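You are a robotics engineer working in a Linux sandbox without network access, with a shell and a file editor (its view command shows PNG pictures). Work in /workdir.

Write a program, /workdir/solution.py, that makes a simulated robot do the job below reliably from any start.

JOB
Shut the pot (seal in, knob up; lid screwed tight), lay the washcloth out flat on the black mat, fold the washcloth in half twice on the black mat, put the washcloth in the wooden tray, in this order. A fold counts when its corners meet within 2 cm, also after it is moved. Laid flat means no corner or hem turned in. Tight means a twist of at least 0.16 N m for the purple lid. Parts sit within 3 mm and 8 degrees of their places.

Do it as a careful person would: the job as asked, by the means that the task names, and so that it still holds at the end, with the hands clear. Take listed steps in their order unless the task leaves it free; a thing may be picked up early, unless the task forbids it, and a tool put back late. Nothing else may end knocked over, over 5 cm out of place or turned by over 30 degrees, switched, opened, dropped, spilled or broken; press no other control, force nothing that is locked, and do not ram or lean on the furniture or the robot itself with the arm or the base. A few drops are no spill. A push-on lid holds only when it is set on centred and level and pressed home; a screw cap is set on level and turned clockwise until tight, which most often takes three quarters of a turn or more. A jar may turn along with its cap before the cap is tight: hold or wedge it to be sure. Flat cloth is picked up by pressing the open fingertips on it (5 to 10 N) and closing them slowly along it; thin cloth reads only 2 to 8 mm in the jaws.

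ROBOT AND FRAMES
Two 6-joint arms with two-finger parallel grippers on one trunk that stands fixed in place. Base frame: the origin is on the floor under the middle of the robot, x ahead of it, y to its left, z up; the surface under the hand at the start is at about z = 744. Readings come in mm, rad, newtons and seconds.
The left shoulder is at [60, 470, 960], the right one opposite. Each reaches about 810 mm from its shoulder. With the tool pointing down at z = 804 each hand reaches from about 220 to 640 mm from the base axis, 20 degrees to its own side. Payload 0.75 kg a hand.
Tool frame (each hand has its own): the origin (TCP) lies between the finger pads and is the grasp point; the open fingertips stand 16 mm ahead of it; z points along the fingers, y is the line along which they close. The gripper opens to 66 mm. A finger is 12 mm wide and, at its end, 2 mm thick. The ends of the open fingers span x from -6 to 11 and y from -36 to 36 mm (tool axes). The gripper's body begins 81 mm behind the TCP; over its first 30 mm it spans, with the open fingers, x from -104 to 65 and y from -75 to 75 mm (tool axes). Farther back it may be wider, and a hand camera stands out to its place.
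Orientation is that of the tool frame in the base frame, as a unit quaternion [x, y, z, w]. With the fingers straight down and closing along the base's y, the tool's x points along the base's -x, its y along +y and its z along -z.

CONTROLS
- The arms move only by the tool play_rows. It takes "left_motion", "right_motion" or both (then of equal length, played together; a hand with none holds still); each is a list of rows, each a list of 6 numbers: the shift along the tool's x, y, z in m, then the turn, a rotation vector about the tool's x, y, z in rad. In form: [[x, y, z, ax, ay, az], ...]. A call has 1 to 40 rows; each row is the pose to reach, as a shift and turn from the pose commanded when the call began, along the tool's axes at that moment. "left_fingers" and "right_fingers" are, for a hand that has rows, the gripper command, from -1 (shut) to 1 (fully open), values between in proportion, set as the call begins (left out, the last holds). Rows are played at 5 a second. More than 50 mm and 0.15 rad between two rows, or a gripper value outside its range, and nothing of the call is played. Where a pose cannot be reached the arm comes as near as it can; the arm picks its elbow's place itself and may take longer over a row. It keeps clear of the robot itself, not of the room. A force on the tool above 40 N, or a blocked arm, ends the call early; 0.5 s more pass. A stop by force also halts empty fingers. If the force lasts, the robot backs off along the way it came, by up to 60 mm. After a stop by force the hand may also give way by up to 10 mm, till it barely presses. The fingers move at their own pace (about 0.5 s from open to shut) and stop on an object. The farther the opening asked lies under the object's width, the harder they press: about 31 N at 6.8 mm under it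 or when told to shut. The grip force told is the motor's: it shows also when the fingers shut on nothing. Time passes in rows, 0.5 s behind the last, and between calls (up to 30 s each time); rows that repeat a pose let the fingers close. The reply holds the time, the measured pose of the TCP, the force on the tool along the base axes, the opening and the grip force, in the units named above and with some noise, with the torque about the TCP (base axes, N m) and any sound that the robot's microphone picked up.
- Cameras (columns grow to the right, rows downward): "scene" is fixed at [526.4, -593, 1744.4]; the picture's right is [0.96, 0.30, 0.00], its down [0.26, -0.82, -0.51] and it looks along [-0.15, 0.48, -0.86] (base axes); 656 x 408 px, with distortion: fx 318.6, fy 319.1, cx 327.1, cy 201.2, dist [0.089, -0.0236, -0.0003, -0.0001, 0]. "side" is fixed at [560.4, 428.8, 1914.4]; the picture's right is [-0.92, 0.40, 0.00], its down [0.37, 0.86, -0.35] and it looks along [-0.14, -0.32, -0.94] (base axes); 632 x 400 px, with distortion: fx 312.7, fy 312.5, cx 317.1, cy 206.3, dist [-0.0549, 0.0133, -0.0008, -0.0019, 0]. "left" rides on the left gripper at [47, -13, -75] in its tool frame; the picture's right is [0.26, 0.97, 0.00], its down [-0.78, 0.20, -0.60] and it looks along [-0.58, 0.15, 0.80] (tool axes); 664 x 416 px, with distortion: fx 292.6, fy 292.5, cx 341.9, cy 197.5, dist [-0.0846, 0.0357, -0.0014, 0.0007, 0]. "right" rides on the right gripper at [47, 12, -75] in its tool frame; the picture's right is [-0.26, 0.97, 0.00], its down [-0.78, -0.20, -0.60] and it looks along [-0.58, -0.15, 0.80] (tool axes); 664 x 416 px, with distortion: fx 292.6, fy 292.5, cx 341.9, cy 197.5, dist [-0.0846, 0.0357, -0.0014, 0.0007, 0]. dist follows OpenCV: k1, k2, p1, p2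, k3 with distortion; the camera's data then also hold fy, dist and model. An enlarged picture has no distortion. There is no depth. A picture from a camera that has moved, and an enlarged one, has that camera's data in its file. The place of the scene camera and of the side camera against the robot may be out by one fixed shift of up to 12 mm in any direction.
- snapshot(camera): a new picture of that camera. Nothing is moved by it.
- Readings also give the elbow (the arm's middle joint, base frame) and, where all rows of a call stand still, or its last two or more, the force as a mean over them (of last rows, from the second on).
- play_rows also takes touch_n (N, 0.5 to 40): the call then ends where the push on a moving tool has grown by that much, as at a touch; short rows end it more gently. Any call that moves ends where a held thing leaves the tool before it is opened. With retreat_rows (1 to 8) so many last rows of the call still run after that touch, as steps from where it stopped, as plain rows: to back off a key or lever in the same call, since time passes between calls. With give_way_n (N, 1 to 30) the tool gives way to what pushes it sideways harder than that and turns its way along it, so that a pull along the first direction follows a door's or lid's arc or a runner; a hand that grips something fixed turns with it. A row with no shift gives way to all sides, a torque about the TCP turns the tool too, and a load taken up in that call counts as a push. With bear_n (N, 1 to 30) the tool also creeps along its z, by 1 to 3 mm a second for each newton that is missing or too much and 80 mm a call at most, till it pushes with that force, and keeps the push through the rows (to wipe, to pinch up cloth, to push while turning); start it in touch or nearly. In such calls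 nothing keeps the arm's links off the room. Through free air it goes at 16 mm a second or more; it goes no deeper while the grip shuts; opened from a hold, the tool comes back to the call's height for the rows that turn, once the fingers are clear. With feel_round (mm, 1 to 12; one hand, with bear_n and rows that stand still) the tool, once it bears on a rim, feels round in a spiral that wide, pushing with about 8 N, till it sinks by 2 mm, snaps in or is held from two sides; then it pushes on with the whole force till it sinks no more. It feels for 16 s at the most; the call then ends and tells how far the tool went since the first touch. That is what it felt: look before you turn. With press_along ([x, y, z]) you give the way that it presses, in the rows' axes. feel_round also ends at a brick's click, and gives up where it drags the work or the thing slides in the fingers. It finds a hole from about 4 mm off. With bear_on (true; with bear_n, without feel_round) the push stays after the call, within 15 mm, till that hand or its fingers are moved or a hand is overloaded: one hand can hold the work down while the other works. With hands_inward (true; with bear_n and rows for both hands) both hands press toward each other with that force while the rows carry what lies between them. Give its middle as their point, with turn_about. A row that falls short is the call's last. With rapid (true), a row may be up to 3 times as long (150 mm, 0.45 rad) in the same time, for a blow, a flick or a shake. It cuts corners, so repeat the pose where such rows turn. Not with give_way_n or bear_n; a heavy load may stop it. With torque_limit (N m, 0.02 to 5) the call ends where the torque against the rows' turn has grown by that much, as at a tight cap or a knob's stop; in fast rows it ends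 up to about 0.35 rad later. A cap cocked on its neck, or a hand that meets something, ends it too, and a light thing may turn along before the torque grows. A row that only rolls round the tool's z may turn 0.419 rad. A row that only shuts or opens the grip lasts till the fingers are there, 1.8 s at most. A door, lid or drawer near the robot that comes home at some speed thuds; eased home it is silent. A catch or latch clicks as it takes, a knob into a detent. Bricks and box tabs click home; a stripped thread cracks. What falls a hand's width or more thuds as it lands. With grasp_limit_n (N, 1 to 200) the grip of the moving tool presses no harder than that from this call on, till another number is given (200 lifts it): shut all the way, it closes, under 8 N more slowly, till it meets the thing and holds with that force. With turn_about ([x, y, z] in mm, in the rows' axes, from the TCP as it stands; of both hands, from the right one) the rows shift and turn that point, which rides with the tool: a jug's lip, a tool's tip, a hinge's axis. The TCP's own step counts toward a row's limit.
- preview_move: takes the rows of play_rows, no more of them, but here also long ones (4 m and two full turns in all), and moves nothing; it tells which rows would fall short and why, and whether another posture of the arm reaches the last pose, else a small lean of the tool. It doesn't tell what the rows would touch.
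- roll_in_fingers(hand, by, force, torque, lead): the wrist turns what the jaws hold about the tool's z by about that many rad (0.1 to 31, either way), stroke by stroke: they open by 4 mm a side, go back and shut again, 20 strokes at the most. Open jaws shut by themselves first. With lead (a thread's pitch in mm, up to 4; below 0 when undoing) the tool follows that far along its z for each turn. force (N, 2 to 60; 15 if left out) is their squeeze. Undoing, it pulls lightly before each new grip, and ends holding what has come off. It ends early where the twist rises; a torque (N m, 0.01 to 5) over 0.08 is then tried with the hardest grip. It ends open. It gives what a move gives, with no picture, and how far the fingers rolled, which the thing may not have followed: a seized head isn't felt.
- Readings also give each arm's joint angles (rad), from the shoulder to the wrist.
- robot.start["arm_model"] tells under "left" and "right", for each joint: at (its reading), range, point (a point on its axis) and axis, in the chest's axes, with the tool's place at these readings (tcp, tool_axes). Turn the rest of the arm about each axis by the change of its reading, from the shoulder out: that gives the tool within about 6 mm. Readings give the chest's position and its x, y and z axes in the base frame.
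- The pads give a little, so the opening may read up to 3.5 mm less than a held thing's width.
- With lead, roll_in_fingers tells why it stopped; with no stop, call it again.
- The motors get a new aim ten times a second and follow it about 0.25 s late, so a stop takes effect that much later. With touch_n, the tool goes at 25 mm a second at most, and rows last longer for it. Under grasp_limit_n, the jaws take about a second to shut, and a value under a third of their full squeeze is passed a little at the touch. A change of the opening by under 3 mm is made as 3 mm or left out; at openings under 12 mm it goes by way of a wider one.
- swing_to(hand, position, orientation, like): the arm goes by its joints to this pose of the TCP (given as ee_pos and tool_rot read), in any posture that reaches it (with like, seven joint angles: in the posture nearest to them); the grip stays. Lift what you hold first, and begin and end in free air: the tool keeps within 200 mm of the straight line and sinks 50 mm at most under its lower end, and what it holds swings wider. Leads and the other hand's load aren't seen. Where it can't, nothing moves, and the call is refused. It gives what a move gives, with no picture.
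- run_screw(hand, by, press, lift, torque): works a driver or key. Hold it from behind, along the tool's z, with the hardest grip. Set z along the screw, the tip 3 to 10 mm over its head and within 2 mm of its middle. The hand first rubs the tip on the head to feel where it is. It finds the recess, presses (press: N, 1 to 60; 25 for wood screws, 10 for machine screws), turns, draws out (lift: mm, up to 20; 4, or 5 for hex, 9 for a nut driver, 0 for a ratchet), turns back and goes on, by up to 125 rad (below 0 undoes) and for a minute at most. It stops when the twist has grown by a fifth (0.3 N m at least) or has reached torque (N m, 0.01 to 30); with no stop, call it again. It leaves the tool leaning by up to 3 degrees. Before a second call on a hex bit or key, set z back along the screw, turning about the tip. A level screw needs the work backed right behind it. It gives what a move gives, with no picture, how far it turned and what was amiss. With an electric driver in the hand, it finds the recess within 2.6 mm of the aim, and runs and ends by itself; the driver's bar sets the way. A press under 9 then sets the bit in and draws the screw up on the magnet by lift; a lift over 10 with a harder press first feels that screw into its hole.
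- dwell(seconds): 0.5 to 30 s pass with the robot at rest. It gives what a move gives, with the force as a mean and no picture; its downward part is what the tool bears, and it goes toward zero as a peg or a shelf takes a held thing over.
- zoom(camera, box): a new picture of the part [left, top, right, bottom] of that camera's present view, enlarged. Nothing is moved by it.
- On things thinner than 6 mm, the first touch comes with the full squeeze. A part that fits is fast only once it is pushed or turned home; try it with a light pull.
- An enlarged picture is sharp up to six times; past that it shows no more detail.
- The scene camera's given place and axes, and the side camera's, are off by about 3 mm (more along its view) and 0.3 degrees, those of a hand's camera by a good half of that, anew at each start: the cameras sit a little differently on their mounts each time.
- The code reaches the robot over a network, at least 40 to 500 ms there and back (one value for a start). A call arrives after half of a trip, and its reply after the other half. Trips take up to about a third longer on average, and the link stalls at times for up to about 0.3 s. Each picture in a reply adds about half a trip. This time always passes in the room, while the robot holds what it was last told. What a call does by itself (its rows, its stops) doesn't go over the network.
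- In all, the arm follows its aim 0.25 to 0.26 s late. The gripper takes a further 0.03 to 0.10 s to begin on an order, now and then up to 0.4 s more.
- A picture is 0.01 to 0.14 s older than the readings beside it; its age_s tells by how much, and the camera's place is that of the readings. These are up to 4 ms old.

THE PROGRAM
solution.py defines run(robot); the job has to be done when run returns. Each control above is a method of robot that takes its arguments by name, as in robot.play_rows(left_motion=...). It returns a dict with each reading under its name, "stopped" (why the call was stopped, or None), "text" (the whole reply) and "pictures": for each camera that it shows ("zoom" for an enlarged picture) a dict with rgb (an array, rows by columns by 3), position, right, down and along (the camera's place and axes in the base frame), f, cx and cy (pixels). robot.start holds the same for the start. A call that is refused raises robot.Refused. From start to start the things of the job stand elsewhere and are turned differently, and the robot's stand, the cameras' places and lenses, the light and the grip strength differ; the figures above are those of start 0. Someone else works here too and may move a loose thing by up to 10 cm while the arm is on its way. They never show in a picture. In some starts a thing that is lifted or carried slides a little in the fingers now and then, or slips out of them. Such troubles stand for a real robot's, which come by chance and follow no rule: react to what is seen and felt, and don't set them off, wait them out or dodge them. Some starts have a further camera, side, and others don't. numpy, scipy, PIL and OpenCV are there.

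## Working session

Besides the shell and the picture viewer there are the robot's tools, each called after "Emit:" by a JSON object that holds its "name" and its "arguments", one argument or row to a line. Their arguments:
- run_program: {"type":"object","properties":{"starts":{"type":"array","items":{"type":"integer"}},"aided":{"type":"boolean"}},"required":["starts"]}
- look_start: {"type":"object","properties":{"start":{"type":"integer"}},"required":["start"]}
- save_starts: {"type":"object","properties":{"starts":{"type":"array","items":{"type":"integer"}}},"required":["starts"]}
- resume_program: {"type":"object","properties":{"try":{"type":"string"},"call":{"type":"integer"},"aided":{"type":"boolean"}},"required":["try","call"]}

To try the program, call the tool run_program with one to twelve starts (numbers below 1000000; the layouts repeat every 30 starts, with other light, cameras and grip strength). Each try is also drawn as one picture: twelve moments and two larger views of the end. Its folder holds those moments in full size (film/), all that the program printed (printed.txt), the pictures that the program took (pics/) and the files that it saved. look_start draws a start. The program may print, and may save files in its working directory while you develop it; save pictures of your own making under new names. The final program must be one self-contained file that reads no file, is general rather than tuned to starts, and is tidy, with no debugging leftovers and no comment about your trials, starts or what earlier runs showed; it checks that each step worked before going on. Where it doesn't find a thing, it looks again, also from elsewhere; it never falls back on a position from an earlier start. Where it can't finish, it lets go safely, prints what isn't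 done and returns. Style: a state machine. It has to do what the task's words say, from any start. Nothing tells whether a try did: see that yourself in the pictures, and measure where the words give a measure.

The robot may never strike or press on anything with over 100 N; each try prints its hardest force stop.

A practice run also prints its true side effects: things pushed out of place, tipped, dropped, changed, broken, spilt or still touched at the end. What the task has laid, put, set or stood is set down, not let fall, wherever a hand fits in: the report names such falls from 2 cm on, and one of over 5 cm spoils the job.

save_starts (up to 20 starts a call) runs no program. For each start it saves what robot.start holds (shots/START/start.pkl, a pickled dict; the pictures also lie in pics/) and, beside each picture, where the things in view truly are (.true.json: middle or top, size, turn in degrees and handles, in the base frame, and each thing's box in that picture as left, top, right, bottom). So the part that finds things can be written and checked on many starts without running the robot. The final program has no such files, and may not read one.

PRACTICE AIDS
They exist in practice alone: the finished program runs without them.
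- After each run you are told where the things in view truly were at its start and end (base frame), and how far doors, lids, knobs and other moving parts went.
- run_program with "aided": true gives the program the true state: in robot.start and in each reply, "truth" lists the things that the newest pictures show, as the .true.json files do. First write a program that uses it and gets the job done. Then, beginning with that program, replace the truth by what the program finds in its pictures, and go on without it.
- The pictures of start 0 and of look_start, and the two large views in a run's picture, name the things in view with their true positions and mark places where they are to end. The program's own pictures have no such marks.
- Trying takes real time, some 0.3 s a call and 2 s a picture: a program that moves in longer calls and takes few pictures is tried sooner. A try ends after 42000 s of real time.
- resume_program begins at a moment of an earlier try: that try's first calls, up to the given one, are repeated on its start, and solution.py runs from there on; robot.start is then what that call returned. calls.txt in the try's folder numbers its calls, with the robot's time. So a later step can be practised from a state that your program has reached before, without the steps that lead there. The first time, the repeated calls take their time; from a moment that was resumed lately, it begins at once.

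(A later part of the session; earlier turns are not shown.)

```bash
cd /workdir && cat src/70_hand.py src/60_clothview.py src/62_tray.py
```

```text
def stance(nip, z, yaw, lean=(0.0, 0.0)):
    """Where a hand's nip is, over the mat; which way its camera looks; which way, and how far, its fingers point out."""
    return np.r_[nip[:2], z, yaw, lean]


class Pinch:
    """A planned pinch. A scoop has one fingertip on the cloth and the other beside its edge, which it slips under."""

    def __init__(self, landing, opening, inward=None, draw=(0.0, 0.0)):
        self.stance, self.opening, self.inward, self.draw = landing, opening, inward, at_height(draw, 0.0)
        self.nip = lowest_nip(abs(landing[4:] @ heading(landing[3])))


class Hand:
    """An arm that pinches and carries cloth, led by stances."""

    SCOOP_DEPTH, SCOOP_MARGIN, SCOOP_DRAW = 24.5, 6.5, 11.0
    INSET = SCOOP_DEPTH / np.sqrt(2)

    def __init__(self, arm):
        self.arm = arm
        self.stance = None
        self.pinch = None
        self.nip = lowest_nip(0.0)

    @property
    def place(self):
        pose = self.arm.pose
        return pose.p + pose.R @ self.nip

    @property
    def holds(self):
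        return self.pinch is not None and self.arm.opening > 0.3

    @staticmethod
    def exact_pose(at, nip):
        axes = tool_axes(at[3], length(at[4:]), bearing(at[4:]))
        return Pose(at[:3] + MAT_Z * UP - axes @ nip, axes)

    def pose(self, at):
        """The stance's pose, leaning out or back and at last drawn in as reach demands."""
        outward = heading(self.arm.azimuth(at))
        for drawn in np.arange(0, 200, 8):
            for lean in sorted(np.arange(-0.6, 1.55 - at[4:] @ outward, 0.03), key=abs):
                pose = self.exact_pose(at + np.r_[-drawn * outward, 0, 0, lean * outward], self.nip)
                if self.arm.reaches(pose, self.arm.STRETCH - 5):
                    return pose
        raise Trouble(f"the {self.arm.name} hand cannot carry the cloth there")

    def level_stance(self, place, z, yaws, freedom, least_tilt=0.0):
        """The stance with both fingertips level at place, near one of these yaws; None if out of reach."""
        choices = []
        for yaw in yaws:
            yaw = self.arm.azimuth(place) + wrap(yaw - self.arm.azimuth(place))
            for change in np.arange(-freedom, freedom + 0.01, 0.1):
                for tilt in np.arange(least_tilt, 0.9, 0.05):
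                    choice = stance(place, z, yaw + change, tilt * heading(yaw + change))
                    if self.arm.reaches(self.exact_pose(choice, lowest_nip(tilt)), self.arm.STRETCH + 15):
                        cost = tilt ** 2 + 2 * change ** 2 + 0.02 * abs(yaw - self.arm.azimuth(place))
                        choices.append((cost, len(choices), choice))
                        break
        return min(choices)[2] if choices else None

    def plan_scoop(self, spot, floor=0.0, thickness=1.5, ways=(-1, 1), freedom=0.3, least_tilt=0.0):
        """Shuts across this spot of the cloth's outline, with the outer fingertip rolled down to the floor."""
        opening, inward = self.SCOOP_DEPTH + self.SCOOP_MARGIN, spot.inward
        middle = spot.place + (self.SCOOP_DEPTH - opening / 2) * inward
        yaws = [bearing(inward) + way * np.pi / 2 for way in ways]
        landing = self.level_stance(middle, floor + 0.5 + thickness / 2, yaws, freedom, least_tilt)
        if landing is None:
            return None
        inner = across(heading(landing[3]))
        inner *= np.sign(inner @ inward)
        landing[4:] += thickness / opening * inner
        return Pinch(landing, opening, inward, self.SCOOP_DRAW * inner)

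    def plan_straddle(self, corner, depth):
        """Shuts across the corner from the floor on both sides of it, and so takes all of its layers."""
        landing = self.level_stance(corner.place + depth * corner.inward, 0.5, [bearing(-corner.inward)], 0.3)
        return None if landing is None else Pinch(landing, FULL_OPENING, corner.inward)


class Hem:
    """A hem that both hands hold by its scooped corners.

    Its axis is the bearing from the right hand to the left. Its swing is the angle from the hem to each
    inner finger: SAME_FACE as it was scooped, HANGING, or TURNED_OVER."""

    SAME_FACE, HANGING, TURNED_OVER = np.pi / 4, np.pi / 2, 3 * np.pi / 4

    def __init__(self, directions, width=CLOTH_SIDE - 2 * Hand.INSET + 11):
        """directions: for each hand, which way this hem ran from its corner when that was scooped."""
        self.width = width
        self.sides = {hand: np.sign(across(way) @ hand.pinch.inward) for hand, way in directions.items()}
        self.yaws = {hand: hand.pinch.stance[3] - bearing(hand.pinch.inward) + side * self.HANGING
                     for hand, side in self.sides.items()}

    def stances(self, middle, z, axis, swings):
        found = {}
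        for hand, side in self.sides.items():
            hanging = wrap(self.yaws[hand] + axis + (hand.arm.side + 1) * np.pi / 2)
            swing = swings[hand] if isinstance(swings, dict) else swings
            found[hand] = stance(middle + hand.arm.side * self.width / 2 * heading(axis), z,
                                 hanging + side * (swing - self.HANGING))
        return found

    def trailing(self):
        """The swings with which the cloth lies to the right of the axis."""
        return {hand: self.SAME_FACE if side == hand.arm.side else self.TURNED_OVER
                for hand, side in self.sides.items()}


class Hands:
    """What both hands do with cloth."""

    PRESS, GRIP, LOOSE = 6.0, 30.0, 26.0

    def __init__(self, rig):
        self.rig = rig
        self.left, self.right = self.both = Hand(rig.left), Hand(rig.right)

    def hover(self, pinches):
        """Brings each open hand over the place of its pinch, a little back so that its camera sees that."""
        if None in pinches.values():
            raise Trouble("the cloth is out of reach")
        paths = {}
        for hand, pinch in pinches.items():
            back = at_height(-30 * heading(pinch.stance[3]), 70.0)
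            above = within_reach(hand.arm, hand.exact_pose(pinch.stance, pinch.nip).shifted(back))
            paths[hand.arm] = [halfway(hand.arm, hand.arm.pose, above), above]
        if self.rig.move(paths, openings={arm: FULL_OPENING for arm in paths}, rest=2):
            raise Trouble("the hand did not get to the cloth")

    def land(self, pinches):
        """Presses the open fingertips down for each hand's pinch, all at once."""
        if None in pinches.values():
            raise Trouble("the cloth is out of reach")
        approach, landing = {}, {}
        for hand, pinch in pinches.items():
            arm, goal = hand.arm, hand.exact_pose(pinch.stance, pinch.nip)
            pressed = arm.pushing(goal, -self.PRESS * UP)
            approach[arm] = [goal.shifted(30 * UP), arm.pushing(goal, 12 * UP), arm.pushing(goal, 5 * UP)]
            landing[arm] = [arm.pushing(goal, 2 * UP), goal, pressed, pressed.shifted(pinch.draw)]
        if (self.rig.move(approach, openings={hand.arm: pinch.opening for hand, pinch in pinches.items()}, rest=1)
                or self.rig.move(landing, speed=30, rest=1, touching=True)):
            raise Trouble("the hand did not get to the cloth")

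    def pinch(self, pinches):
        """Lands the fingertips and shuts them."""
        self.land(pinches)
        for hand, pinch in pinches.items():
            hand.pinch, hand.nip = pinch, pinch.nip
            log("  landed", hand.arm.name, pinch.stance[:3], "off", hand.place - pinch.stance[:3] - MAT_Z * UP, "yaw", np.degrees(pinch.stance[3]), "lean", np.degrees(pinch.stance[4:]), "roll", np.degrees(hand.arm.pose.R[:2, 2] @ pinch.inward), hand.arm.force)  # DEV
        self.rig.shut([hand.arm for hand in pinches], self.GRIP)
        for hand, pinch in pinches.items():
            hand.stance = np.r_[hand.place - MAT_Z * UP, pinch.stance[3:]]
            log("  shut", hand.arm.name, hand.arm.opening, "moved", hand.stance[:3] - pinch.stance[:3], "roll", np.degrees(hand.arm.pose.R[:2, 2] @ pinch.inward), hand.arm.force)  # DEV
        peek(self.rig, [hand.arm for hand in pinches])  # DEV

    def carry(self, stops, speed=150.0, rest=1):
        """Leads the hands, in step, through the stops; each stop gives their stances."""
        hands = list(stops[0])
        goals = {hand.arm: [] for hand in hands}
        for stop in stops:
            changes = np.array([stop[hand] - hand.stance for hand in hands])
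            steps = int(max(np.abs(changes[:, :3]).max() / 60, np.abs(changes[:, 3:]).max() / 0.4)) + 1
            for hand in hands:
                goals[hand.arm] += [hand.pose(s) for s in np.linspace(hand.stance, stop[hand], steps + 1)[1:]]
                hand.stance = stop[hand]
        stopped = self.rig.move(goals, speed=speed, rest=rest)
        for hand in hands: log("  carried", hand.arm.name, hand.arm.opening, hand.place - MAT_Z * UP, "off", hand.place - hand.stance[:3] - MAT_Z * UP, "yaw", np.degrees(hand.stance[3]), "tilt", np.degrees(tilt_of(hand.arm.pose.R)))  # DEV
        if stopped or not all(hand.holds for hand in hands):
            raise Trouble("the cloth slipped or the hand was stopped")

    def raised(self, hands, by):
        return {hand: hand.stance + [0, 0, by, 0, 0, 0] for hand in hands}

    def release(self, hands, opening=40.0):
        """Opens the fingers and lifts them off the cloth."""
        arms = [hand.arm for hand in hands]
        self.rig.still(arms, 2, {arm: opening for arm in arms})
        for hand in hands:
            hand.pinch = None
        self.rig.move({arm: within_reach(arm, arm.pose.shifted(60 * UP)) for arm in arms}, speed=80)

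    def lay_corners(self, outwards, z):
        """Lets the scooped corners go and brushes each over in its outward direction, at this height."""
        self.rig.still([hand.arm for hand in outwards], 2, {hand.arm: self.LOOSE for hand in outwards})
        paths = {}
        for hand, outward in outwards.items():
            hand.pinch = None
            low = z + abs(hand.arm.pose.R[2, 1]) * self.LOOSE / 2
            paths[hand.arm] = [hand.pose(np.r_[hand.stance[:2] + far * outward, height, hand.stance[3:]])
                               for far, height in ((5, low), (24, low), (30, low + 60))]
        self.rig.move(paths, speed=70)

    def brush(self, hand, stances):
        """Leads the shut fingers through these stances."""
        hand.nip = Pinch(stances[0], 0).nip
        self.rig.move({hand.arm: [hand.pose(at) for at in stances]}, speed=70, openings={hand.arm: 0}, touching=True)

    def set_down(self, mat):
        """Lowers whatever is still held, and lets go."""
        hands = [hand for hand in self.both if hand.pinch is not None]
        lower = {hand: stance(mat.place(np.clip(mat.local(hand.place), -MAT_HALF, MAT_HALF)), 25, hand.stance[3])
                 for hand in hands if hand.holds and hand.place[2] > MAT_Z + 45}
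        if lower:
            self.rig.move({hand.arm: hand.pose(at) for hand, at in lower.items()}, speed=120)
        if hands:
            self.release(hands)


CLOTH_SIDE = 296.0
CLOTH_Z = MAT_Z + 1.5
FIRST_STRIPE, STRIPE_PITCH = 30.0, 60.0


def yellowness(colour):
    return -0.5 * colour[..., 0] + 2 * colour[..., 1]


def cloth_masks(colour, step):
    """Where a plan shows cloth, and where it shows the cloth's white stripes."""
    yellow = cv2.morphologyEx((yellowness(colour) > 0.62).astype(np.uint8), cv2.MORPH_OPEN, disc(2 / step))
    white = (colour[..., 2] > -0.05) & (colour[..., 0] < -0.2) & ~is_wood(colour)
    white &= cv2.dilate(yellow, disc(10 / step)) > 0
    cloth = cv2.morphologyEx(yellow | white, cv2.MORPH_CLOSE, disc(7 / step))
    return cv2.morphologyEx(cloth, cv2.MORPH_OPEN, disc(2 / step)) > 0, (cloth > 0) & (yellow == 0)


def fit_line(points):
    """A point on the line, its direction from the first point to the last, and the largest miss."""
    middle = points.mean(axis=0)
    direction = np.linalg.svd(points - middle)[2][0]
    direction = direction * np.sign(direction @ (points[-1] - points[0]) + 1e-9)
    return middle, direction, np.abs((points - middle) @ across(direction)).max()


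def crossing(a, along_a, b, along_b):
    return a + along_a * ((b - a) @ across(along_b)) / (along_a @ across(along_b) + 1e-9)


class Edge:
    """A place on the cloth's outline."""

    def __init__(self, view, index):
        self.place = view.along(index, 0)
        self.inward = across(unit(view.along(index, 16) - view.along(index, -16)))

    def seen_in(self, view):
        """The same edge in another view; None if it is not there."""
        distances = np.linalg.norm(view.outline - self.place, axis=1)
        edges = (Edge(view, index) for index in np.argsort(distances) if view.clear[index] and distances[index] < 22)
        return next((edge for edge in edges if edge.inward @ self.inward > 0.7), None)


class Corner:
    """A sharp bend of the cloth's outline.

    Its score tells how much it is like a flat corner of the hem, striped which leg the stripes run along,
    and gap how much of its tip is missing."""

    def __init__(self, view, index, span=np.arange(6, 35, 2)):
        lines = [fit_line(view.along(index, way * span)) for way in (1, -1)]
        self.view, self.index = view, index
        self.legs = np.array([line[1] for line in lines])
        self.angle = np.arccos(np.clip(self.legs[0] @ self.legs[1], -1, 1))
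        self.inward = unit(self.legs.sum(axis=0))
        self.place = crossing(*lines[0][:2], *lines[1][:2])
        self.gap = float(np.linalg.norm(view.outline - self.place, axis=1).min())
        if self.gap > 25:
            self.place = view.outline[index]
        self.hems = [view.straight_run(index, way) for way in (1, -1)]
        square = abs(self.angle - np.pi / 2) < 0.35 and max(line[2] for line in lines) < 4
        patterns = [self.pattern(view, *legs) for legs in (self.legs, self.legs[::-1])]
        self.score = max(patterns) if square else 0.0
        self.striped = int(np.argmax(patterns))

    def seen_in(self, view):
        """A true corner near this one in another view; None if there is none."""
        corners = [corner for corner in view.true_corners
                   if length(corner.place - self.place) < 32 and corner.inward @ self.inward > 0.6]
        return min(corners, key=lambda corner: length(corner.place - self.place), default=None)

    def leg_towards(self, place):
        return int(np.argmax(self.legs @ (place[:2] - self.place)))

    def pattern(self, view, along, other):
        """The share of a stripe along one hem that is white, less the share of white beside it."""
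        def white(offsets):
            places = self.place + np.arange(6, 43, 4)[:, None, None] * along + np.array(offsets)[:, None] * other
            return view.at(view.stripes, places).mean()

        return max(white(stripe + np.array([-2, 0, 2])) - 2 * white(stripe + np.array([-21, -17, -13, 13, 17]))
                   for stripe in FIRST_STRIPE + np.array([-3, 0, 3]))


class SheetCorner(Corner):
    """The corner that lies farthest in a direction, from the hems' course beside it."""

    def __init__(self, view, direction):
        super().__init__(view, int(np.argmax(view.outline @ direction)), np.arange(16, 71, 2))

    def seen_in(self, view):
        """This corner, shifted to where its hems lie in another view; None if they are not there."""
        offsets, normals, misses = view.outline[view.clear] - self.place, across(self.legs), []
        for leg, normal in zip(self.legs, normals):
            beside = (offsets @ normal)[(np.abs(offsets @ leg - 32) < 16) & (np.abs(offsets @ normal) < 14)]
            if len(beside) < 5:
                return None
            misses.append(np.median(beside))
        shifted = copy(self)
        shifted.place = self.place + np.linalg.lstsq(normals, misses, rcond=0.3)[0]
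        return shifted


class ClothView:
    """The cloth as pictures show it from above: what all of them have as cloth at height z."""

    def __init__(self, plan, pictures, z=CLOTH_Z):
        self.plan = plan
        quiet, _DEV['nodump'] = _DEV.get('nodump'), True  # DEV
        self.parts = [ClothView(plan, [picture], z) for picture in pictures] if len(pictures) > 1 else []
        _DEV['nodump'] = quiet  # DEV
        seen = np.array([plan.draw(picture, z, picture.hidden) < 0.5 for picture in pictures])
        masks, stripes = np.swapaxes([cloth_masks(plan.draw(picture, z), plan.step) for picture in pictures], 0, 1)
        self.stripes = ((stripes & seen).sum(axis=0) / np.maximum(seen.sum(axis=0), 1)).astype(np.float32)
        self.unseen = cv2.dilate((~seen.any(axis=0)).astype(np.float32), disc(4 / plan.step))
        mask = (masks & seen).any(axis=0) & (masks | ~seen).all(axis=0)
        contours = cv2.findContours(mask.astype(np.uint8), cv2.RETR_EXTERNAL, cv2.CHAIN_APPROX_NONE)[0]
        contour = max(contours, key=cv2.contourArea, default=None)
        self.area = 0.0 if contour is None else cv2.contourArea(contour) * plan.step ** 2
        self.found = self.area > 1200
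        self.corners = []
        if self.found:
            self.mask = cv2.drawContours(np.zeros(plan.shape, np.uint8), [contour], -1, 1, -1) > 0
            self.middle = plan.xy[self.mask].mean(axis=0)
            self.trace(plan.place(contour[:, 0]))
            self.corners = [Corner(self, index) for index in self.bends()]
        if not quiet: dump_view(self, pictures, seen, z)  # DEV

    def trace(self, points):
        """The outline, a point every 2 mm, anticlockwise."""
        if (across(points - self.middle) * (np.roll(points, -1, axis=0) - points)).sum() < 0:
            points = points[::-1]
        points = np.mean([np.roll(points, k, axis=0) for k in range(-1, 2)], axis=0)
        run = np.r_[0, np.cumsum(np.linalg.norm(np.diff(points, axis=0, append=points[:1]), axis=1))]
        marks = np.arange(0, run[-1], 2.0)
        self.outline = np.column_stack([np.interp(marks, run[:-1], c, period=run[-1]) for c in points.T])
        self.clear = self.at(self.unseen, self.outline[None])[0] < 0.5

    def at(self, image, places):
        cells = self.plan.cell(places).astype(np.float32)
        return cv2.remap(image, cells[..., 0], cells[..., 1], cv2.INTER_LINEAR, borderMode=cv2.BORDER_REPLICATE)

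    def along(self, index, distance):
        return self.outline[(index + np.round(np.asarray(distance) / 2).astype(int)) % len(self.outline)]

    def bends(self):
        """Where the outline is in clear view and turns outwards most sharply."""
        ahead = unit(np.roll(self.outline, -10, axis=0) - self.outline)
        behind = unit(self.outline - np.roll(self.outline, 10, axis=0))
        bend = np.arctan2((across(behind) * ahead).sum(axis=1), (behind * ahead).sum(axis=1))
        near = range(-10, 11)
        sharpest = bend >= np.max([np.roll(bend, k) for k in near], axis=0)
        return np.flatnonzero(sharpest & (bend > 0.8) & np.all([np.roll(self.clear, k) for k in near], axis=0))

    def straight_run(self, index, way):
        """How far the outline runs on from a corner without a kink."""
        for distance in range(24, int(CLOTH_SIDE), 6):
            first, last = (self.along(index, way * np.array([start, start + 16])) for start in (8, distance))
            if (unit(first[1] - first[0]) @ unit(last[1] - last[0]) < 0.9
                    or not self.clear[(index + way * (distance + 16) // 2) % len(self.clear)]):
                break
        return distance + 6

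    @property
    def true_corners(self):
        """The corners of the hem that show in this view or in one of its pictures, the clearest first."""
        found = []
        for corner in sorted(chain(self.corners, *(part.corners for part in self.parts)), key=lambda c: -c.score):
            if corner.score > 0.45 and all(length(corner.place - other.place) > 20 for other in found):
                found.append(corner)
        return found


class Sheet:
    """The outline taken as a four-sided sheet: its corners anticlockwise from the far left, its sides and its fill."""

    def __init__(self, view):
        angle = wrap(np.radians(cv2.minAreaRect(view.outline.astype(np.float32))[2]), np.pi / 2)
        self.corners = [SheetCorner(view, heading(angle + (2 * k + 1) * np.pi / 4)) for k in range(4)]
        self.far_left, self.near_left, self.near_right, self.far_right = self.corners
        self.places = np.array([corner.place for corner in self.corners])
        self.middle, self.turn = self.places.mean(axis=0), angle
        self.sides = np.linalg.norm(self.places - np.roll(self.places, -1, axis=0), axis=1)
        self.fill = view.area / max(cv2.contourArea(self.places.astype(np.float32)), 1.0)
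        self.gaps = np.array([corner.gap for corner in self.corners])
        self.shown = view.clear.mean()
        log("sheet", self.middle, "sides", self.sides, "fill %.3f" % self.fill, "gaps", self.gaps, "shown", self.shown, "turn", np.degrees(angle), "scores", [round(float(c.score), 1) for c in self.corners])  # DEV

    def measures(self, depth, width, under, over, gap):
        """Whether it is a full rectangle of this depth and width, give or take."""
        misses = self.sides - [depth, width, depth, width]
        return bool(misses.min() > -under and misses.max() < over and abs(self.fill - 1) < 0.05
                    and self.gaps.max() < gap and self.shown > 0.85)


def hanging_length(picture, tip):
    """How far the cloth hangs down from tip; 0 if it does not."""
    step = 2.0
    sideways = at_height(across(unit((tip - picture.pose.p)[:2])), 0.0)
    drops, offsets = np.arange(0, tip[2] - MAT_Z, step), np.arange(-200, 201, step)
    pixels = picture.project(tip - drops[:, None, None] * UP + offsets[:, None] * sideways)
    cloth = cloth_masks(picture.sample(pixels), step)[0]
    labels = cv2.connectedComponents(cloth.astype(np.uint8))[1]
    below = labels[(drops > 20) & (drops < 120)][:, np.abs(offsets) < 50]
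    dump('hang', picture.sample(pixels, picture.rgb.astype(np.float32)) * (0.6 + 0.4 * cloth[..., None]))  # DEV
    if (below > 0).mean() < 0.15:
        return 0.0
    return float(drops[(labels == np.bincount(below[below > 0]).argmax()).any(axis=1)].max())


TRAY_HALF = np.array([168.0, 108.0])
TRAY_WALL = 11.0
TRAY_FLOOR_Z, TRAY_RIM_Z = TABLE_Z + 6, TABLE_Z + 28


def is_wood(colour):
    return (colour[..., 0] < -0.5) & (np.abs(colour[..., 1] + 0.06) < 0.085)


def find_tray(pictures, mat):
    """The tray is the rectangle of wood that has table or mat all round; None if it does not show."""
    plan, z = Plan(mat.place([30, -330]), 330, 4), TRAY_RIM_Z - 8
    seen = np.array([plan.draw(picture, z, picture.hidden) < 0.5 for picture in pictures])
    colour = np.array([plan.draw(picture, z) for picture in pictures])
    wood, bare, seen = ((mask & seen).any(axis=0).astype(np.float32)
                        for mask in (is_wood(colour), is_table(colour) | is_mat(colour), seen))

    def share(image, mask):
        total, shown = (cv2.filter2D(i, -1, mask / np.float32(mask.sum()), borderType=cv2.BORDER_CONSTANT)
                        for i in (image, seen))
        return total / np.maximum(shown, 0.3)

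    offsets = Plan([0, 0], 240, plan.step).xy
    best, best_score = None, 0.7
    for yaw in np.radians(np.arange(-90, 90, 3.0)):
        outside = (np.abs(Rectangle([0, 0], yaw).local(offsets)) - TRAY_HALF - TRAY_WALL).max(axis=2)
        score = share(wood - 2 * bare, outside < 0) + 0.5 * share(bare - wood, (outside > 0) & (outside < 20))
        if score.max() > best_score:
            best, best_score = Rectangle(plan.xy.reshape(-1, 2)[score.argmax()], yaw), score.max()
    log("tray", best and best.centre, best and np.degrees(best.yaw), best_score)  # DEV
    return best
```

```bash
cd /workdir && cat src/90_main.py src/dev.py && cat mk build lg
```

```text
class Job:
    """The state machine. Each state does one step, checks it and returns the next state."""

    STEPS = ("shut the pot", "lay the washcloth flat", "fold the washcloth twice", "put the washcloth in the tray")
    # For each state: how often it may be entered, and the state to go on with after trouble in it.
    STATES = {
        "survey": (3, "survey"),
        "look_into_pot": (10, "look_into_pot"),
        "insert_seal": (5, "look_into_pot"),
        "press_seal": (4, "look_into_pot"),
        "set_lid_on": (5, "set_lid_on"),
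        "turn_lid": (10, "turn_lid"),
        "find_cloth": (20, "find_cloth"),
        "judge_cloth": (40, "find_cloth"),
        "trail": (16, "find_cloth"),
        "stretch": (12, "find_cloth"),
        "lay": (12, "find_cloth"),
        "iron": (10, "find_cloth"),
        "fold_once": (6, "find_cloth"),
        "fold_twice": (5, "find_cloth"),
        "stow": (4, "find_cloth"),
    }

    def __init__(self, robot):
        self.rig = Rig(robot)
        self.pot = self.cloth = None
        self.entered = dict.fromkeys(self.STATES, 0)
        self.steps_done = 0
        self.lid_turned = 0.0
        self.mends = 0

    def run(self, state="survey"):
        while state is not None and self.entered[state] < self.STATES[state][0]:
            enter_state(self, state)  # DEV
            self.entered[state] += 1
            try:
                state = getattr(self, state)()
            except Trouble as trouble:
                print(f"{state}: {trouble}")
                note_trouble(self, state, trouble)  # DEV
                self.let_go()
                state = self.STATES[state][1]
        self.let_go()
        park(self.rig)
        left = self.STEPS[self.steps_done:]
        print("Not done: " + "; ".join(left) if left else "Done.")

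    def let_go(self):
        """Sets down what the hands hold."""
        try:
            if self.cloth is not None:
                self.cloth.hands.set_down(self.cloth.mat)
            elif self.pot is not None:
                self.pot.put_back()
        except Trouble as trouble:
            print(f"letting go: {trouble}")

    def survey(self):
        rig = self.rig
        mat = find_mat(rig.first["scene"])
        if mat is None:
            park(rig)
            mat = find_mat(rig.look("scene"))
        if mat is None:
            raise Trouble("the mat was not found")
        note_mat(rig, mat)  # DEV
        if not calibrate_arms(rig, mat):
            raise Trouble("the hands' cameras do not agree on the mat")
        park(rig)
        walls = table_ends([rig.first["scene"], rig.look("scene")], mat) + [5, 22]
        log("walls", walls - mat.centre)  # DEV
        for arm in rig.arms:
            arm.walls = walls
        self.pot = PotWork(rig, mat)
        if PARAMS.get("skip_pot"): return skip_pot(self)  # DEV
        return "look_into_pot"

    def look_into_pot(self):
        empty = self.pot.find_open_pot()
        self.pot.make_room()
        return "insert_seal" if empty else "press_seal"

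    def insert_seal(self):
        self.pot.insert_seal()
        return "look_into_pot"

    def press_seal(self):
        self.pot.press_seal()
        return "set_lid_on"

    def set_lid_on(self):
        self.pot.pot = self.pot.hover(POT, self.pot.pot)
        self.pot.set_lid_on()
        return "turn_lid"

    def turn_lid(self):
        turned, resisted = self.pot.turn_lid()
        self.lid_turned += turned
        if not resisted or self.lid_turned < 1.5 * np.pi:
            return "turn_lid"
        self.steps_done = 1
        self.cloth = ClothWork(self.rig, self.pot.mat, self.pot.hover(CAPPED_POT, self.pot.pot))
        return "find_cloth"

    def find_cloth(self):
        self.steps_done = 1
        self.cloth.look()
        return "judge_cloth"

    def judge_cloth(self):
        """Picks the least that will get the cloth flat; two mends in a row that fail mean starting afresh."""
        cloth = self.cloth
        if cloth.lies_open and not cloth.raised_tips():
            self.steps_done = 2
            return "fold_once"
        self.mends += 1
        if self.mends <= 3 and cloth.lies_open and self.mends % 2:
            return "iron"
        if self.mends <= 3 and cloth.view.area > 0.65 * CLOTH_SIDE ** 2 and cloth.take_hem():
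            return "lay"
        return "trail"

    def trail(self):
        self.mends = 0
        self.cloth.pick_up()
        if self.cloth.trail():
            return "stretch"
        self.let_go()
        return "find_cloth"

    def stretch(self):
        self.cloth.stretch()
        self.cloth.take_neighbour()
        return "lay"

    def lay(self):
        self.cloth.lay()
        return "judge_cloth"

    def iron(self):
        self.cloth.iron()
        return "judge_cloth"

    def fold_once(self):
        self.cloth.fold_once()
        return "fold_twice"

    def fold_twice(self):
        self.cloth.fold_twice()
        self.steps_done = 3
        return "stow"

    def stow(self):
        self.cloth.stow()
        self.cloth.check_stowed()
        self.steps_done = 4
        return None


def run(robot):
    return dev_run(robot)  # DEV
    Job(robot).run()
import pickle, time, io, traceback  # DEV
np.set_printoptions(precision=1, suppress=True, linewidth=220)  # DEV
_DEV = dict(calls=0, t=0.0, truth={}, f=None, quiet=False, t0=time.time())  # DEV
TRUTH = _DEV['truth']  # DEV
def log(*a):  # DEV
    if _DEV['quiet']: print(*a); return  # DEV
    if _DEV['f'] is None: _DEV['f'] = open('log.txt', 'w')  # DEV
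    a = [round(float(x), 2) if isinstance(x, (float, np.floating)) else x for x in a]  # DEV
    print('[%d %.0fs]' % (_DEV['calls'], _DEV['t']), *a, file=_DEV['f'], flush=True)  # DEV
def note_reply(control, args, r):  # DEV
    _DEV['reply'] = r; _DEV['calls'] += 1; _DEV['t'] = r.get('time', _DEV['t'])  # DEV
    for t in r.get('truth') or []: TRUTH[t['name']] = t  # DEV
    if r.get('stopped'): log('   stopped:', r['stopped'])  # DEV
    extra = {k: v for k, v in r.items() if not (k in ('stopped', 'text', 'time', 'truth', 'pictures', 'taken', 'arm_model', 'stops so far') or k.startswith(('left_', 'right_', 'chest')) or 'joints allow' in k or 'of its own' in k)}  # DEV
    if extra: log('   told:', extra)  # DEV
def note_picture(camera, p):  # DEV
    d = {k: v for k, v in vars(p).items() if k not in ('rgb', 'colour', 'hidden')}  # DEV
    d = {k: (v.p, v.R) if isinstance(v, Pose) else v for k, v in d.items()}  # DEV
    p.number = _DEV['calls']  # DEV
    _DEV.setdefault('pics', {})[_DEV['calls']] = dict(d, camera=camera, truth=dict(TRUTH), rgb=cv2.imencode('.png', p.rgb)[1] if _DEV.get('keep') else None, hidden=cv2.imencode('.png', (p.hidden > .5).astype(np.uint8))[1] if _DEV.get('keep') else None)  # DEV
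def keep(name, value):  # DEV
    pickle.dump(value, open(name + '.pkl', 'wb'))  # DEV
def dump(name, rgb):  # DEV
    if not _DEV['quiet']: cv2.imwrite('d%03d_%s.jpg' % (_DEV['calls'], name), np.nan_to_num(rgb).astype(np.uint8)[..., ::-1])  # DEV
def finish_dev():  # DEV
    keep('pics', _DEV.get('pics', {})); keep('lags', _DEV.get('lags', [])); log('real seconds', time.time() - _DEV['t0'])  # DEV
def checkpoint(name, thing):  # DEV
    import copyreg  # DEV
    class P(pickle.Pickler):  # DEV
        def persistent_id(self, o):  # DEV
            if o is _DEV.get('robot'): return 'robot'  # DEV
            if isinstance(o, type) and globals().get(o.__name__) is o and o.__module__ == Pose.__module__: return o.__name__  # DEV
    P(open('ck_%s.pkl' % name, 'wb')).dump((thing, _DEV['calls'], dict(TRUTH))); log('checkpoint', name)  # DEV
def restore(path):  # DEV
    class U(pickle.Unpickler):  # DEV
        def persistent_load(self, i): return _DEV.get('robot') if i == 'robot' else globals()[i]  # DEV
    thing, _DEV['calls'], t = U(open(path, 'rb')).load(); TRUTH.update(t)  # DEV
    return thing  # DEV
def dump_view(v, pictures, seen, z):  # DEV
    plan = v.plan; ims = [np.nan_to_num(plan.draw(p, z, p.rgb.astype(np.float32))) * (0.4 + 0.6 * s[..., None]) for p, s in zip(pictures, seen)]  # DEV
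    ims = [np.ascontiguousarray(i.astype(np.uint8)) for i in ims]  # DEV
    if v.found:  # DEV
        for im in ims:  # DEV
            cv2.polylines(im, [plan.cell(v.outline).round().astype(np.int32)], True, (255, 0, 0), 1)  # DEV
            for c in v.corners + v.true_corners:  # DEV
                q = plan.cell(c.place).astype(int).tolist(); cv2.circle(im, q, 4, (0, 255, 0) if c.score > .45 else (255, 0, 255), 1)  # DEV
                cv2.putText(im, '%.1f' % c.score, (q[0] + 5, q[1]), 0, .35, (255, 255, 255))  # DEV
        x = plan.cell(v.outline); a = np.maximum(x.min(0).astype(int) - 30, 0); b = x.max(0).astype(int) + 30  # DEV
        ims = [i[a[1]:b[1], a[0]:b[0]] for i in ims]  # DEV
        log('view area %.2f' % (v.area / 90000), [(c.place.round().astype(int).tolist(), int(np.degrees(c.angle)), round(float(c.score), 1), c.hems) for c in v.true_corners])  # DEV
    v.image = np.hstack(ims); dump('view', v.image)  # DEV
def dump_round(part, picture, foot):  # DEV
    im = picture.rgb.copy()  # DEV
    for r, h in part.circles:  # DEV
        for q in picture.project(foot + r * part.RING + h * UP)[::2]: cv2.circle(im, tuple(q.round().astype(int).tolist()), 1, (0, 255, 0), -1)  # DEV
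    _DEV['round'] = im; dump(part.name.replace(' ', '_'), im)  # DEV
def note_lag(arm, lag, end, path, bad):  # DEV
    e = np.linalg.lstsq(arm.jacobian(arm.reading), arm.reading.twist_to(end), rcond=None)[0]  # DEV
    _DEV.setdefault('lags', []).append(dict(n=_DEV['calls'], arm=arm.name, old=arm.lag, new=lag, e=e, rows=len(path), rest=sum(p is path[-1] for p in path) - 1, bad=bool(bad) or bool(arm.strain.any()), p=arm.reading.p, q=_DEV['reply'].get(arm.name + '_joint angles')))  # DEV
PARAMS = {}  # DEV
class Halt(Exception): pass  # DEV
def true_corners(rig): return np.array(TRUTH['washcloth']['own_corners']) + rig.off  # DEV
def note_mat(rig, mat): rig.off = np.r_[mat.centre - TRUTH['black mat']['top'][:2], 0] if 'black mat' in TRUTH else np.zeros(3); log('mat', mat.centre, np.degrees(mat.yaw), 'off', rig.off)  # DEV
def corner_error(rig, p):  # DEV
    if 'washcloth' not in TRUTH: return None  # DEV
    d = p - true_corners(rig)[:, :2]; return d[np.argmin(np.linalg.norm(d, axis=1))]  # DEV
def hang_truth(rig, tip):  # DEV
    if 'washcloth' in TRUTH: c = true_corners(rig); return 'true', round(tip[2] - c[:, 2].min()), 'held at', np.sort(np.linalg.norm(c - tip, axis=1)).round()  # DEV
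def log_cloth(rig, look=False):  # DEV
    if 'washcloth' not in TRUTH: return  # DEV
    if look: show_hands(rig, 'end', 90)  # DEV
    c = true_corners(rig); t = TRUTH['washcloth']; d = np.linalg.norm(c[:, None] - c, axis=2)  # DEV
    line = ('cloth', (c - [0, 0, MAT_Z]).round(0).astype(int).tolist(), 'open', t['lies_open'], 'top', t['top_z'] - MAT_Z, 'pairs %.0f all %.0f' % (min(max(d[0, 1], d[2, 3]), max(d[0, 3], d[1, 2])), d.max()))  # DEV
    if line != _DEV.get('line'): log(*line)  # DEV
    _DEV['line'] = line  # DEV
def show_hands(rig, name, half):  # DEV
    if not PARAMS.get('peek'): return  # DEV
    box = np.array([a.pose.tip + [x * half, y * half * .5, z] for a in rig.arms for x in (-1, 1) for y in (-1, 1) for z in (MAT_Z - a.pose.tip[2], 0)])  # DEV
    dump(name, rig.look_at('scene', box).rgb)  # DEV
def peek(rig, arms):  # DEV
    if not PARAMS.get('peek'): return  # DEV
    ims = []  # DEV
    for a in arms:  # DEV
        box = np.array([a.pose.tip + a.pose.R @ [x * 20, y * 32, 0] for x in (-1, 1) for y in (-1, 1)]); ims.append(cv2.resize(rig.look_at(a.name, box).rgb, (332, 208)))  # DEV
    dump('peek', np.hstack(ims)); log_cloth(rig)  # DEV
def enter_state(job, state):  # DEV
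    log('STATE', state, job.entered[state] + 1)  # DEV
    if state in ('look_into_pot', 'press_seal', 'set_lid_on', 'turn_lid') or (state == 'find_cloth' and not job.entered[state]):  # DEV
        for n in ('body butter pot', 'white seal', 'purple lid'):  # DEV
            if n in TRUTH: t = TRUTH[n]; log('  T', n[-4:], t.get('centre'), 'yaw', t.get('yaw'), 'tilt', t.get('tilt'), t.get('foot_top_z'))  # DEV
    if state in PARAMS.get('halt_at', ()) and _DEV.get('begun') or _DEV['t'] - _DEV['t_first'] > PARAMS.get('halt_time', 1e9): raise Halt(state)  # DEV
    _DEV['begun'] = True  # DEV
    if PARAMS.get('checkpoints') and state not in ('survey', 'look_into_pot', 'press_seal'):  # DEV
        r = job.rig.call('dwell', seconds=0.5); name = '%03d_%s' % (_DEV['calls'], state); checkpoint(name, (job, state))  # DEV
        open('ck.idx', 'a').write(repr((name, r['time'], list(r['left_ee_pos']) + list(r['right_ee_pos']))) + '\n')  # DEV
def note_trouble(job, state, trouble):  # DEV
    log('TROUBLE', state, trouble)  # DEV
    if PARAMS.get('peek'): dump('trouble', job.rig.look('scene').rgb); log_cloth(job.rig)  # DEV
    if state in PARAMS.get('halt_trouble', ()): raise Halt(state)  # DEV
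def skip_pot(job):  # DEV
    job.cloth = ClothWork(job.rig, job.pot.mat, np.array(TRUTH['body butter pot']['centre']) + job.rig.off); return 'find_cloth'  # DEV
def dev_run(robot):  # DEV
    import glob, os  # DEV
    _DEV['robot'] = robot; _DEV['keep'] = PARAMS.get('keep', True); s = robot.start; _DEV['t_first'] = s.get('time', 0)  # DEV
    try:  # DEV
        if s.get('time', 0) < 1:  # DEV
            note_reply('start', {}, s); _DEV['calls'] = 0; job, state = Job(robot), 'survey'  # DEV
        else:  # DEV
            here = np.r_[s['left_ee_pos'], s['right_ee_pos']]  # DEV
            found = [(abs(t - s['time']) + np.abs(here - p).max(), os.path.dirname(f) + '/ck_%s.pkl' % n) for f in glob.glob('/workdir/runs/*/ck.idx') for n, t, p in map(eval, open(f))]  # DEV
            job, state = restore(min(found)[1]); _DEV['t'] = s['time']; log('resumed', min(found))  # DEV
        job.run(state); log('END steps', job.steps_done)  # DEV
    except Halt as h: log('HALT', h)  # DEV
    except Exception: log(traceback.format_exc()); print('EXC')  # DEV
    finally: finish_dev()  # DEV
#!/bin/bash
# dev build: mk 'key=value, ...' [extra files]
cd /workdir; P="$1"; shift
(cat src/10_geometry.py src/dev.py src/[2-9]*.py "$@"; echo "PARAMS.update(dict($P))  # DEV") > solution.py; python3 -m py_compile solution.py
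#!/bin/bash
# final build
cd /workdir; cat src/[1-9]*.py | grep -v '# DEV$' > solution.py; python3 -m py_compile solution.py; wc -l solution.py
#!/bin/bash
# lg RUNDIR... : short log ; X=extra pattern to drop, G=pattern to keep
cd /workdir; for r in "$@"; do for d in runs/$r*/; do echo "== $d"; grep -v "view area\|variant\|checkp\|calibrate\|told: {'stopped\|  T \|${X:-zzzz}" $d/log.txt -h | grep "${G:-.}" | cut -c1-${W:-190} | awk '{k=$0; sub(/^\[[^]]*\] /,"",k); if(k!=p)print; p=k}'; done; done
```

```bash
cd /workdir && cat src/10_geometry.py src/20_picture.py
```

```text
"""Shut the pot, spread the washcloth on the mat, fold it twice and lay it in the tray.

Lengths are in mm and angles in rad. Places are in the base frame as the scene camera
shows it; each arm is calibrated into that frame by looking at the mat.
"""
from copy import copy
from itertools import chain

import cv2
import numpy as np
from scipy.spatial.transform import Rotation

LEFT, RIGHT = "left", "right"
UP = np.array([0.0, 0.0, 1.0])

MAT_Z = 744.0
TABLE_Z = 740.0
MAT_HALF = np.array([210.0, 215.0])

FINGER_TIP = 16.0
FULL_OPENING = 66.0


class Trouble(Exception):
    """A step did not work."""


def unit(v):
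    v = np.asarray(v, float)
    return v / (np.linalg.norm(v, axis=-1, keepdims=True) + 1e-12)


def length(v):
    return float(np.linalg.norm(v))


def turn(rotation_vector):
    return cv2.Rodrigues(np.asarray(rotation_vector, float))[0]


def rotation_vector(matrix):
    return Rotation.from_matrix(matrix).as_rotvec()


def heading(angle):
    return np.array([np.cos(angle), np.sin(angle)])


def bearing(v):
    return float(np.arctan2(v[1], v[0]))


def across(v):
    return np.stack([-v[..., 1], v[..., 0]], axis=-1)


def wrap(angle, period=2 * np.pi):
    return (angle + period / 2) % period - period / 2


def at_height(xy, z):
    xy = np.asarray(xy, float)[..., :2]
    return np.concatenate([xy, np.broadcast_to(z, xy.shape[:-1])[..., None]], axis=-1)


def tool_axes(yaw, tilt=0.0, towards=None):
    """Fingers down, the camera looking along yaw; the tips then swung out by tilt."""
    towards = yaw if towards is None else towards
    swing = turn(tilt * np.array([np.sin(towards), -np.cos(towards), 0.0]))
    return swing @ turn(yaw * UP) @ np.diag([-1.0, 1.0, -1.0])


def tilt_of(axes):
    return float(np.arccos(np.clip(-axes[2, 2], -1, 1)))


def lowest_nip(tilt):
    """Where the fingertips meet the table, in the tool frame: at their lower corner if the hand leans."""
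    return np.array([2.5 + 7 * min(tilt / 0.25, 1.0), 0.0, FINGER_TIP])


class Pose:
    def __init__(self, p, R):
        self.p = np.array(p, float)
        self.R = np.array(R, float)

    def __matmul__(self, other):
        return Pose(self.p + self.R @ other.p, self.R @ other.R)

    def inverse(self):
        return Pose(-self.R.T @ self.p, self.R.T)

    def shifted(self, shift):
        return Pose(self.p + shift, self.R)

    def twisted(self, twist):
        """Turned about its own origin by twist[:3] and shifted by twist[3:], in base axes."""
        return Pose(self.p + twist[3:], turn(twist[:3]) @ self.R)

    def twist_to(self, other):
        return np.r_[rotation_vector(other.R @ self.R.T), other.p - self.p]

    @property
    def tip(self):
        return self.p + FINGER_TIP * self.R[:, 2]

    @staticmethod
    def with_tip(tip, R):
        return Pose(np.asarray(tip, float) - FINGER_TIP * R[:, 2], R)


class Picture:
    """A camera picture. Its colours are (blue, green, light) log ratios to the table's."""

    def __init__(self, data, table_colour=None):
        self.rgb = np.asarray(data["rgb"])
        self.pose = Pose(data["position"], np.column_stack([data[k] for k in ("right", "down", "along")]))
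        self.focal = np.array([data["f"], data.get("fy", data["f"])], float)
        self.centre = np.array([data["cx"], data["cy"]], float)
        self.distortion = np.array(data.get("dist", np.zeros(5)), float)
        self.size = np.array(self.rgb.shape[1::-1])
        smooth = cv2.GaussianBlur(self.rgb.astype(np.float32), (0, 0), 0.8) + 3
        red, green, blue = np.log(smooth).transpose(2, 0, 1)
        colour = np.dstack([blue - red, green - (red + blue) / 2, np.log(smooth.mean(axis=2))])
        if table_colour is None:
            lit = colour[colour[..., 2] > np.log(45)]
            table_colour = np.median(lit[lit[:, 0] > np.percentile(lit[:, 0], 98) - 0.15], axis=0)
        self.table_colour = table_colour
        self.colour = (colour - table_colour).astype(np.float32)
        self.hidden = np.zeros(self.rgb.shape[:2], np.float32)

    def project(self, points, pose=None):
        """Pixels of base-frame points; far outside the picture for those out of view."""
        pose = pose or self.pose
        local = (np.asarray(points, float) - pose.p) @ pose.R
        depth = np.maximum(local[..., 2], 1e-3)
        x, y = np.clip(local[..., 0] / depth, -2, 2), np.clip(local[..., 1] / depth, -2, 2)
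        k1, k2, p1, p2, k3 = self.distortion
        r2 = x * x + y * y
        gain = np.maximum(1 + r2 * (k1 + r2 * (k2 + r2 * k3)), 0.7)
        bent = np.stack([x * gain + 2 * p1 * x * y + p2 * (r2 + 2 * x * x),
                         y * gain + 2 * p2 * x * y + p1 * (r2 + 2 * y * y)], axis=-1)
        return self.centre + self.focal * bent

    def rays(self, pixels):
        pixels = np.asarray(pixels, float)
        bent = ((pixels - self.centre) / self.focal).reshape(-1, 1, 2)
        straight = cv2.undistortPoints(bent, np.eye(3), self.distortion).reshape(pixels.shape)
        return unit(at_height(straight, 1.0) @ self.pose.R.T)

    def on_plane(self, pixels, z):
        rays = self.rays(pixels)
        return self.pose.p + rays * ((z - self.pose.p[2]) / np.minimum(rays[..., 2:], -1e-3))

    def holds(self, pixels, margin=0):
        return ((pixels >= margin) & (pixels <= self.size - 1 - margin)).all(axis=-1)

    def sample(self, pixels, image=None):
        """Colours at a two-dimensional array of pixels; NaN outside the picture."""
        image = self.colour if image is None else image
        pixels = np.asarray(pixels, np.float32)
        return cv2.remap(image, pixels[..., 0], pixels[..., 1], cv2.INTER_LINEAR, borderValue=(np.nan,) * 4)


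class Plan:
    """A level grid on which pictures are laid out as seen from above."""

    def __init__(self, centre, half, step):
        half = np.broadcast_to(half, 2)
        self.corner = np.asarray(centre, float)[:2] + half
        self.step = float(step)
        self.shape = tuple(np.round(2 * half / step).astype(int) + 1)
        rows, columns = np.indices(self.shape)
        self.xy = self.place(np.dstack([columns, rows]))

    def place(self, cells):
        return self.corner - self.step * np.asarray(cells, float)[..., ::-1]

    def cell(self, xy):
        return ((self.corner - np.asarray(xy, float)[..., :2]) / self.step)[..., ::-1]

    def draw(self, picture, z, image=None):
        return picture.sample(picture.project(at_height(self.xy, z)), image)


def disc(radius):
    size = 2 * int(round(radius)) + 1
    return cv2.getStructuringElement(cv2.MORPH_ELLIPSE, (size, size))


def is_table(colour):
    return (colour[..., 0] > -0.15) & (colour[..., 1] > -0.15) & (colour[..., 2] > -0.9)


def is_mat(colour):
    return (np.abs(colour[..., 0] + 0.34) < 0.15) & (np.abs(colour[..., 2] + 0.45) < 0.5)


class Rectangle:
    """A level frame: a middle and a turn."""

    def __init__(self, centre, yaw=0.0):
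        self.centre = np.asarray(centre, float)
        self.yaw = float(yaw)
        self.axes = np.array([heading(yaw), across(heading(yaw))])

    def place(self, local):
        return self.centre + np.asarray(local, float) @ self.axes

    def local(self, xy):
        return (np.asarray(xy, float)[..., :2] - self.centre) @ self.axes.T


class Mat(Rectangle):
    def holds(self, xy, margin=0.0):
        return bool((np.abs(self.local(xy)) < MAT_HALF - margin).all())

    def outline(self, per_side=40):
        """Points along the edge and the outward direction at each."""
        along = np.linspace(-0.96, 0.96, per_side)[:, None]
        normals = np.array([[1.0, 0], [-1, 0], [0, 1], [0, -1]])
        points = np.concatenate([(n + along * across(n)) * MAT_HALF for n in normals])
        return self.place(points), np.repeat(normals, per_side, axis=0) @ self.axes

    def match_edge(self, picture, reach):
        """Outline points that show as a step from mat to table within reach pixels."""
        points, outward = self.outline()
        facing = ((picture.pose.p[:2] - points) * outward).sum(axis=1) > 0
        points = at_height(points, np.where(facing, TABLE_Z, MAT_Z))
        pixels = picture.project(points)
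        normals = across(unit(picture.project(points + at_height(across(outward), 0.0)) - pixels))
        normals *= np.sign(((picture.project(points + at_height(outward, 0.0)) - pixels) * normals).sum(axis=1))[:, None]
        offsets = np.arange(-reach - 4, reach + 4.1, 0.5)
        colour = picture.sample(pixels[:, None] + normals[:, None] * offsets[:, None])
        mat, table, blue = is_mat(colour), is_table(colour), colour[..., 0]
        middle = (blue[:, :-16] + blue[:, 16:]) / 2
        before, after = blue[:, 8:-8] - middle, blue[:, 9:-7] - middle
        step = mat[:, :-16] & mat[:, 2:-14] & table[:, 14:-2] & table[:, 16:] & (before <= 0) & (after > 0)
        step &= blue[:, 16:] - blue[:, :-16] > 0.2
        nearest = np.argmin(np.where(step, np.abs(offsets[8:-8]), np.inf), axis=1)
        rows = np.flatnonzero(step.any(axis=1) & picture.holds(pixels, -reach))
        k = nearest[rows]
        offset = offsets[k + 8] + 0.5 * before[rows, k] / (before[rows, k] - after[rows, k])
        return EdgeMatch(picture, points[rows], pixels[rows] + normals[rows] * offset[:, None], normals[rows])


class EdgeMatch:
    def __init__(self, picture, points, pixels, normals):
        self.picture, self.points, self.pixels, self.normals = picture, points, pixels, normals

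    def misses(self, pose):
        return ((self.picture.project(self.points, pose) - self.pixels) * self.normals).sum(axis=1)


def robust_fit(misses, spread, start=None, scale=1.0, rounds=6):
    """Parameters, a priori 0 +- spread, that bring misses(parameters) to 0 but for outliers."""
    spread = np.asarray(spread, float)
    x = np.zeros(len(spread)) if start is None else start / spread
    for _ in range(rounds):
        r = misses(x * spread)
        jacobian = np.column_stack([(misses((x + d) * spread) - r) / 1e-3 for d in 1e-3 * np.eye(len(x))])
        step = np.zeros(len(x))
        for width in (8 * scale, 3 * scale, scale, scale):
            weighted = jacobian.T / (scale ** 2 * (1 + ((r + jacobian @ step) / width) ** 2))
            step = -np.linalg.solve(weighted @ jacobian + np.eye(len(x)), weighted @ r + x)
        x += step
        if np.abs(step).max() < 0.01:
            break
    return x * spread


def find_mat(picture):
    """The mat is the rectangle without table colour that has table colour all round."""
    plan = Plan([550, 0], [600, 700], 5)
    table = is_table(plan.draw(picture, MAT_Z)).astype(np.float32)

    def total(margin):
        size = (np.round((MAT_HALF + margin) / plan.step).astype(int) * 2 + 1)[::-1]
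        return cv2.boxFilter(table, -1, tuple(size), normalize=False, borderType=cv2.BORDER_CONSTANT)

    score = total(20) - 2 * total(0) - 0.3 * total(-20)
    score /= 8 * MAT_HALF.mean() * 20 / plan.step ** 2
    best = np.unravel_index(np.argmax(score), score.shape)
    if score[best] < 0.3:
        return None
    mat = Mat(plan.xy[best])
    for reach in (8, 4):
        match = mat.match_edge(picture, reach)
        if len(match.points) < 50:
            return None
        origin = at_height(mat.centre, 0.0)

        def misses(x):
            motion = Pose(origin + [x[0], x[1], 0], turn(x[2] * UP)) @ Pose(-origin, np.eye(3))
            return match.misses(motion.inverse() @ picture.pose)

        x = robust_fit(misses, [20, 20, 0.05])
        mat = Mat(mat.centre + x[:2], mat.yaw + x[2])
    return mat


def table_ends(pictures, mat):
    """How far the table goes ahead and to the left; walls may stand there."""
    plan = Plan(mat.centre, [500, 900], 4)
    points = []
    for picture in pictures:
        table = cv2.morphologyEx(is_table(plan.draw(picture, TABLE_Z)).astype(np.uint8), cv2.MORPH_OPEN, disc(2))
        labels, statistics = cv2.connectedComponentsWithStats(table)[1:3]
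        points.append(plan.xy[(labels > 0) & (statistics[labels, cv2.CC_STAT_AREA] * plan.step ** 2 > 15000)])
    return np.percentile(np.concatenate(points), 99.8, axis=0)
```

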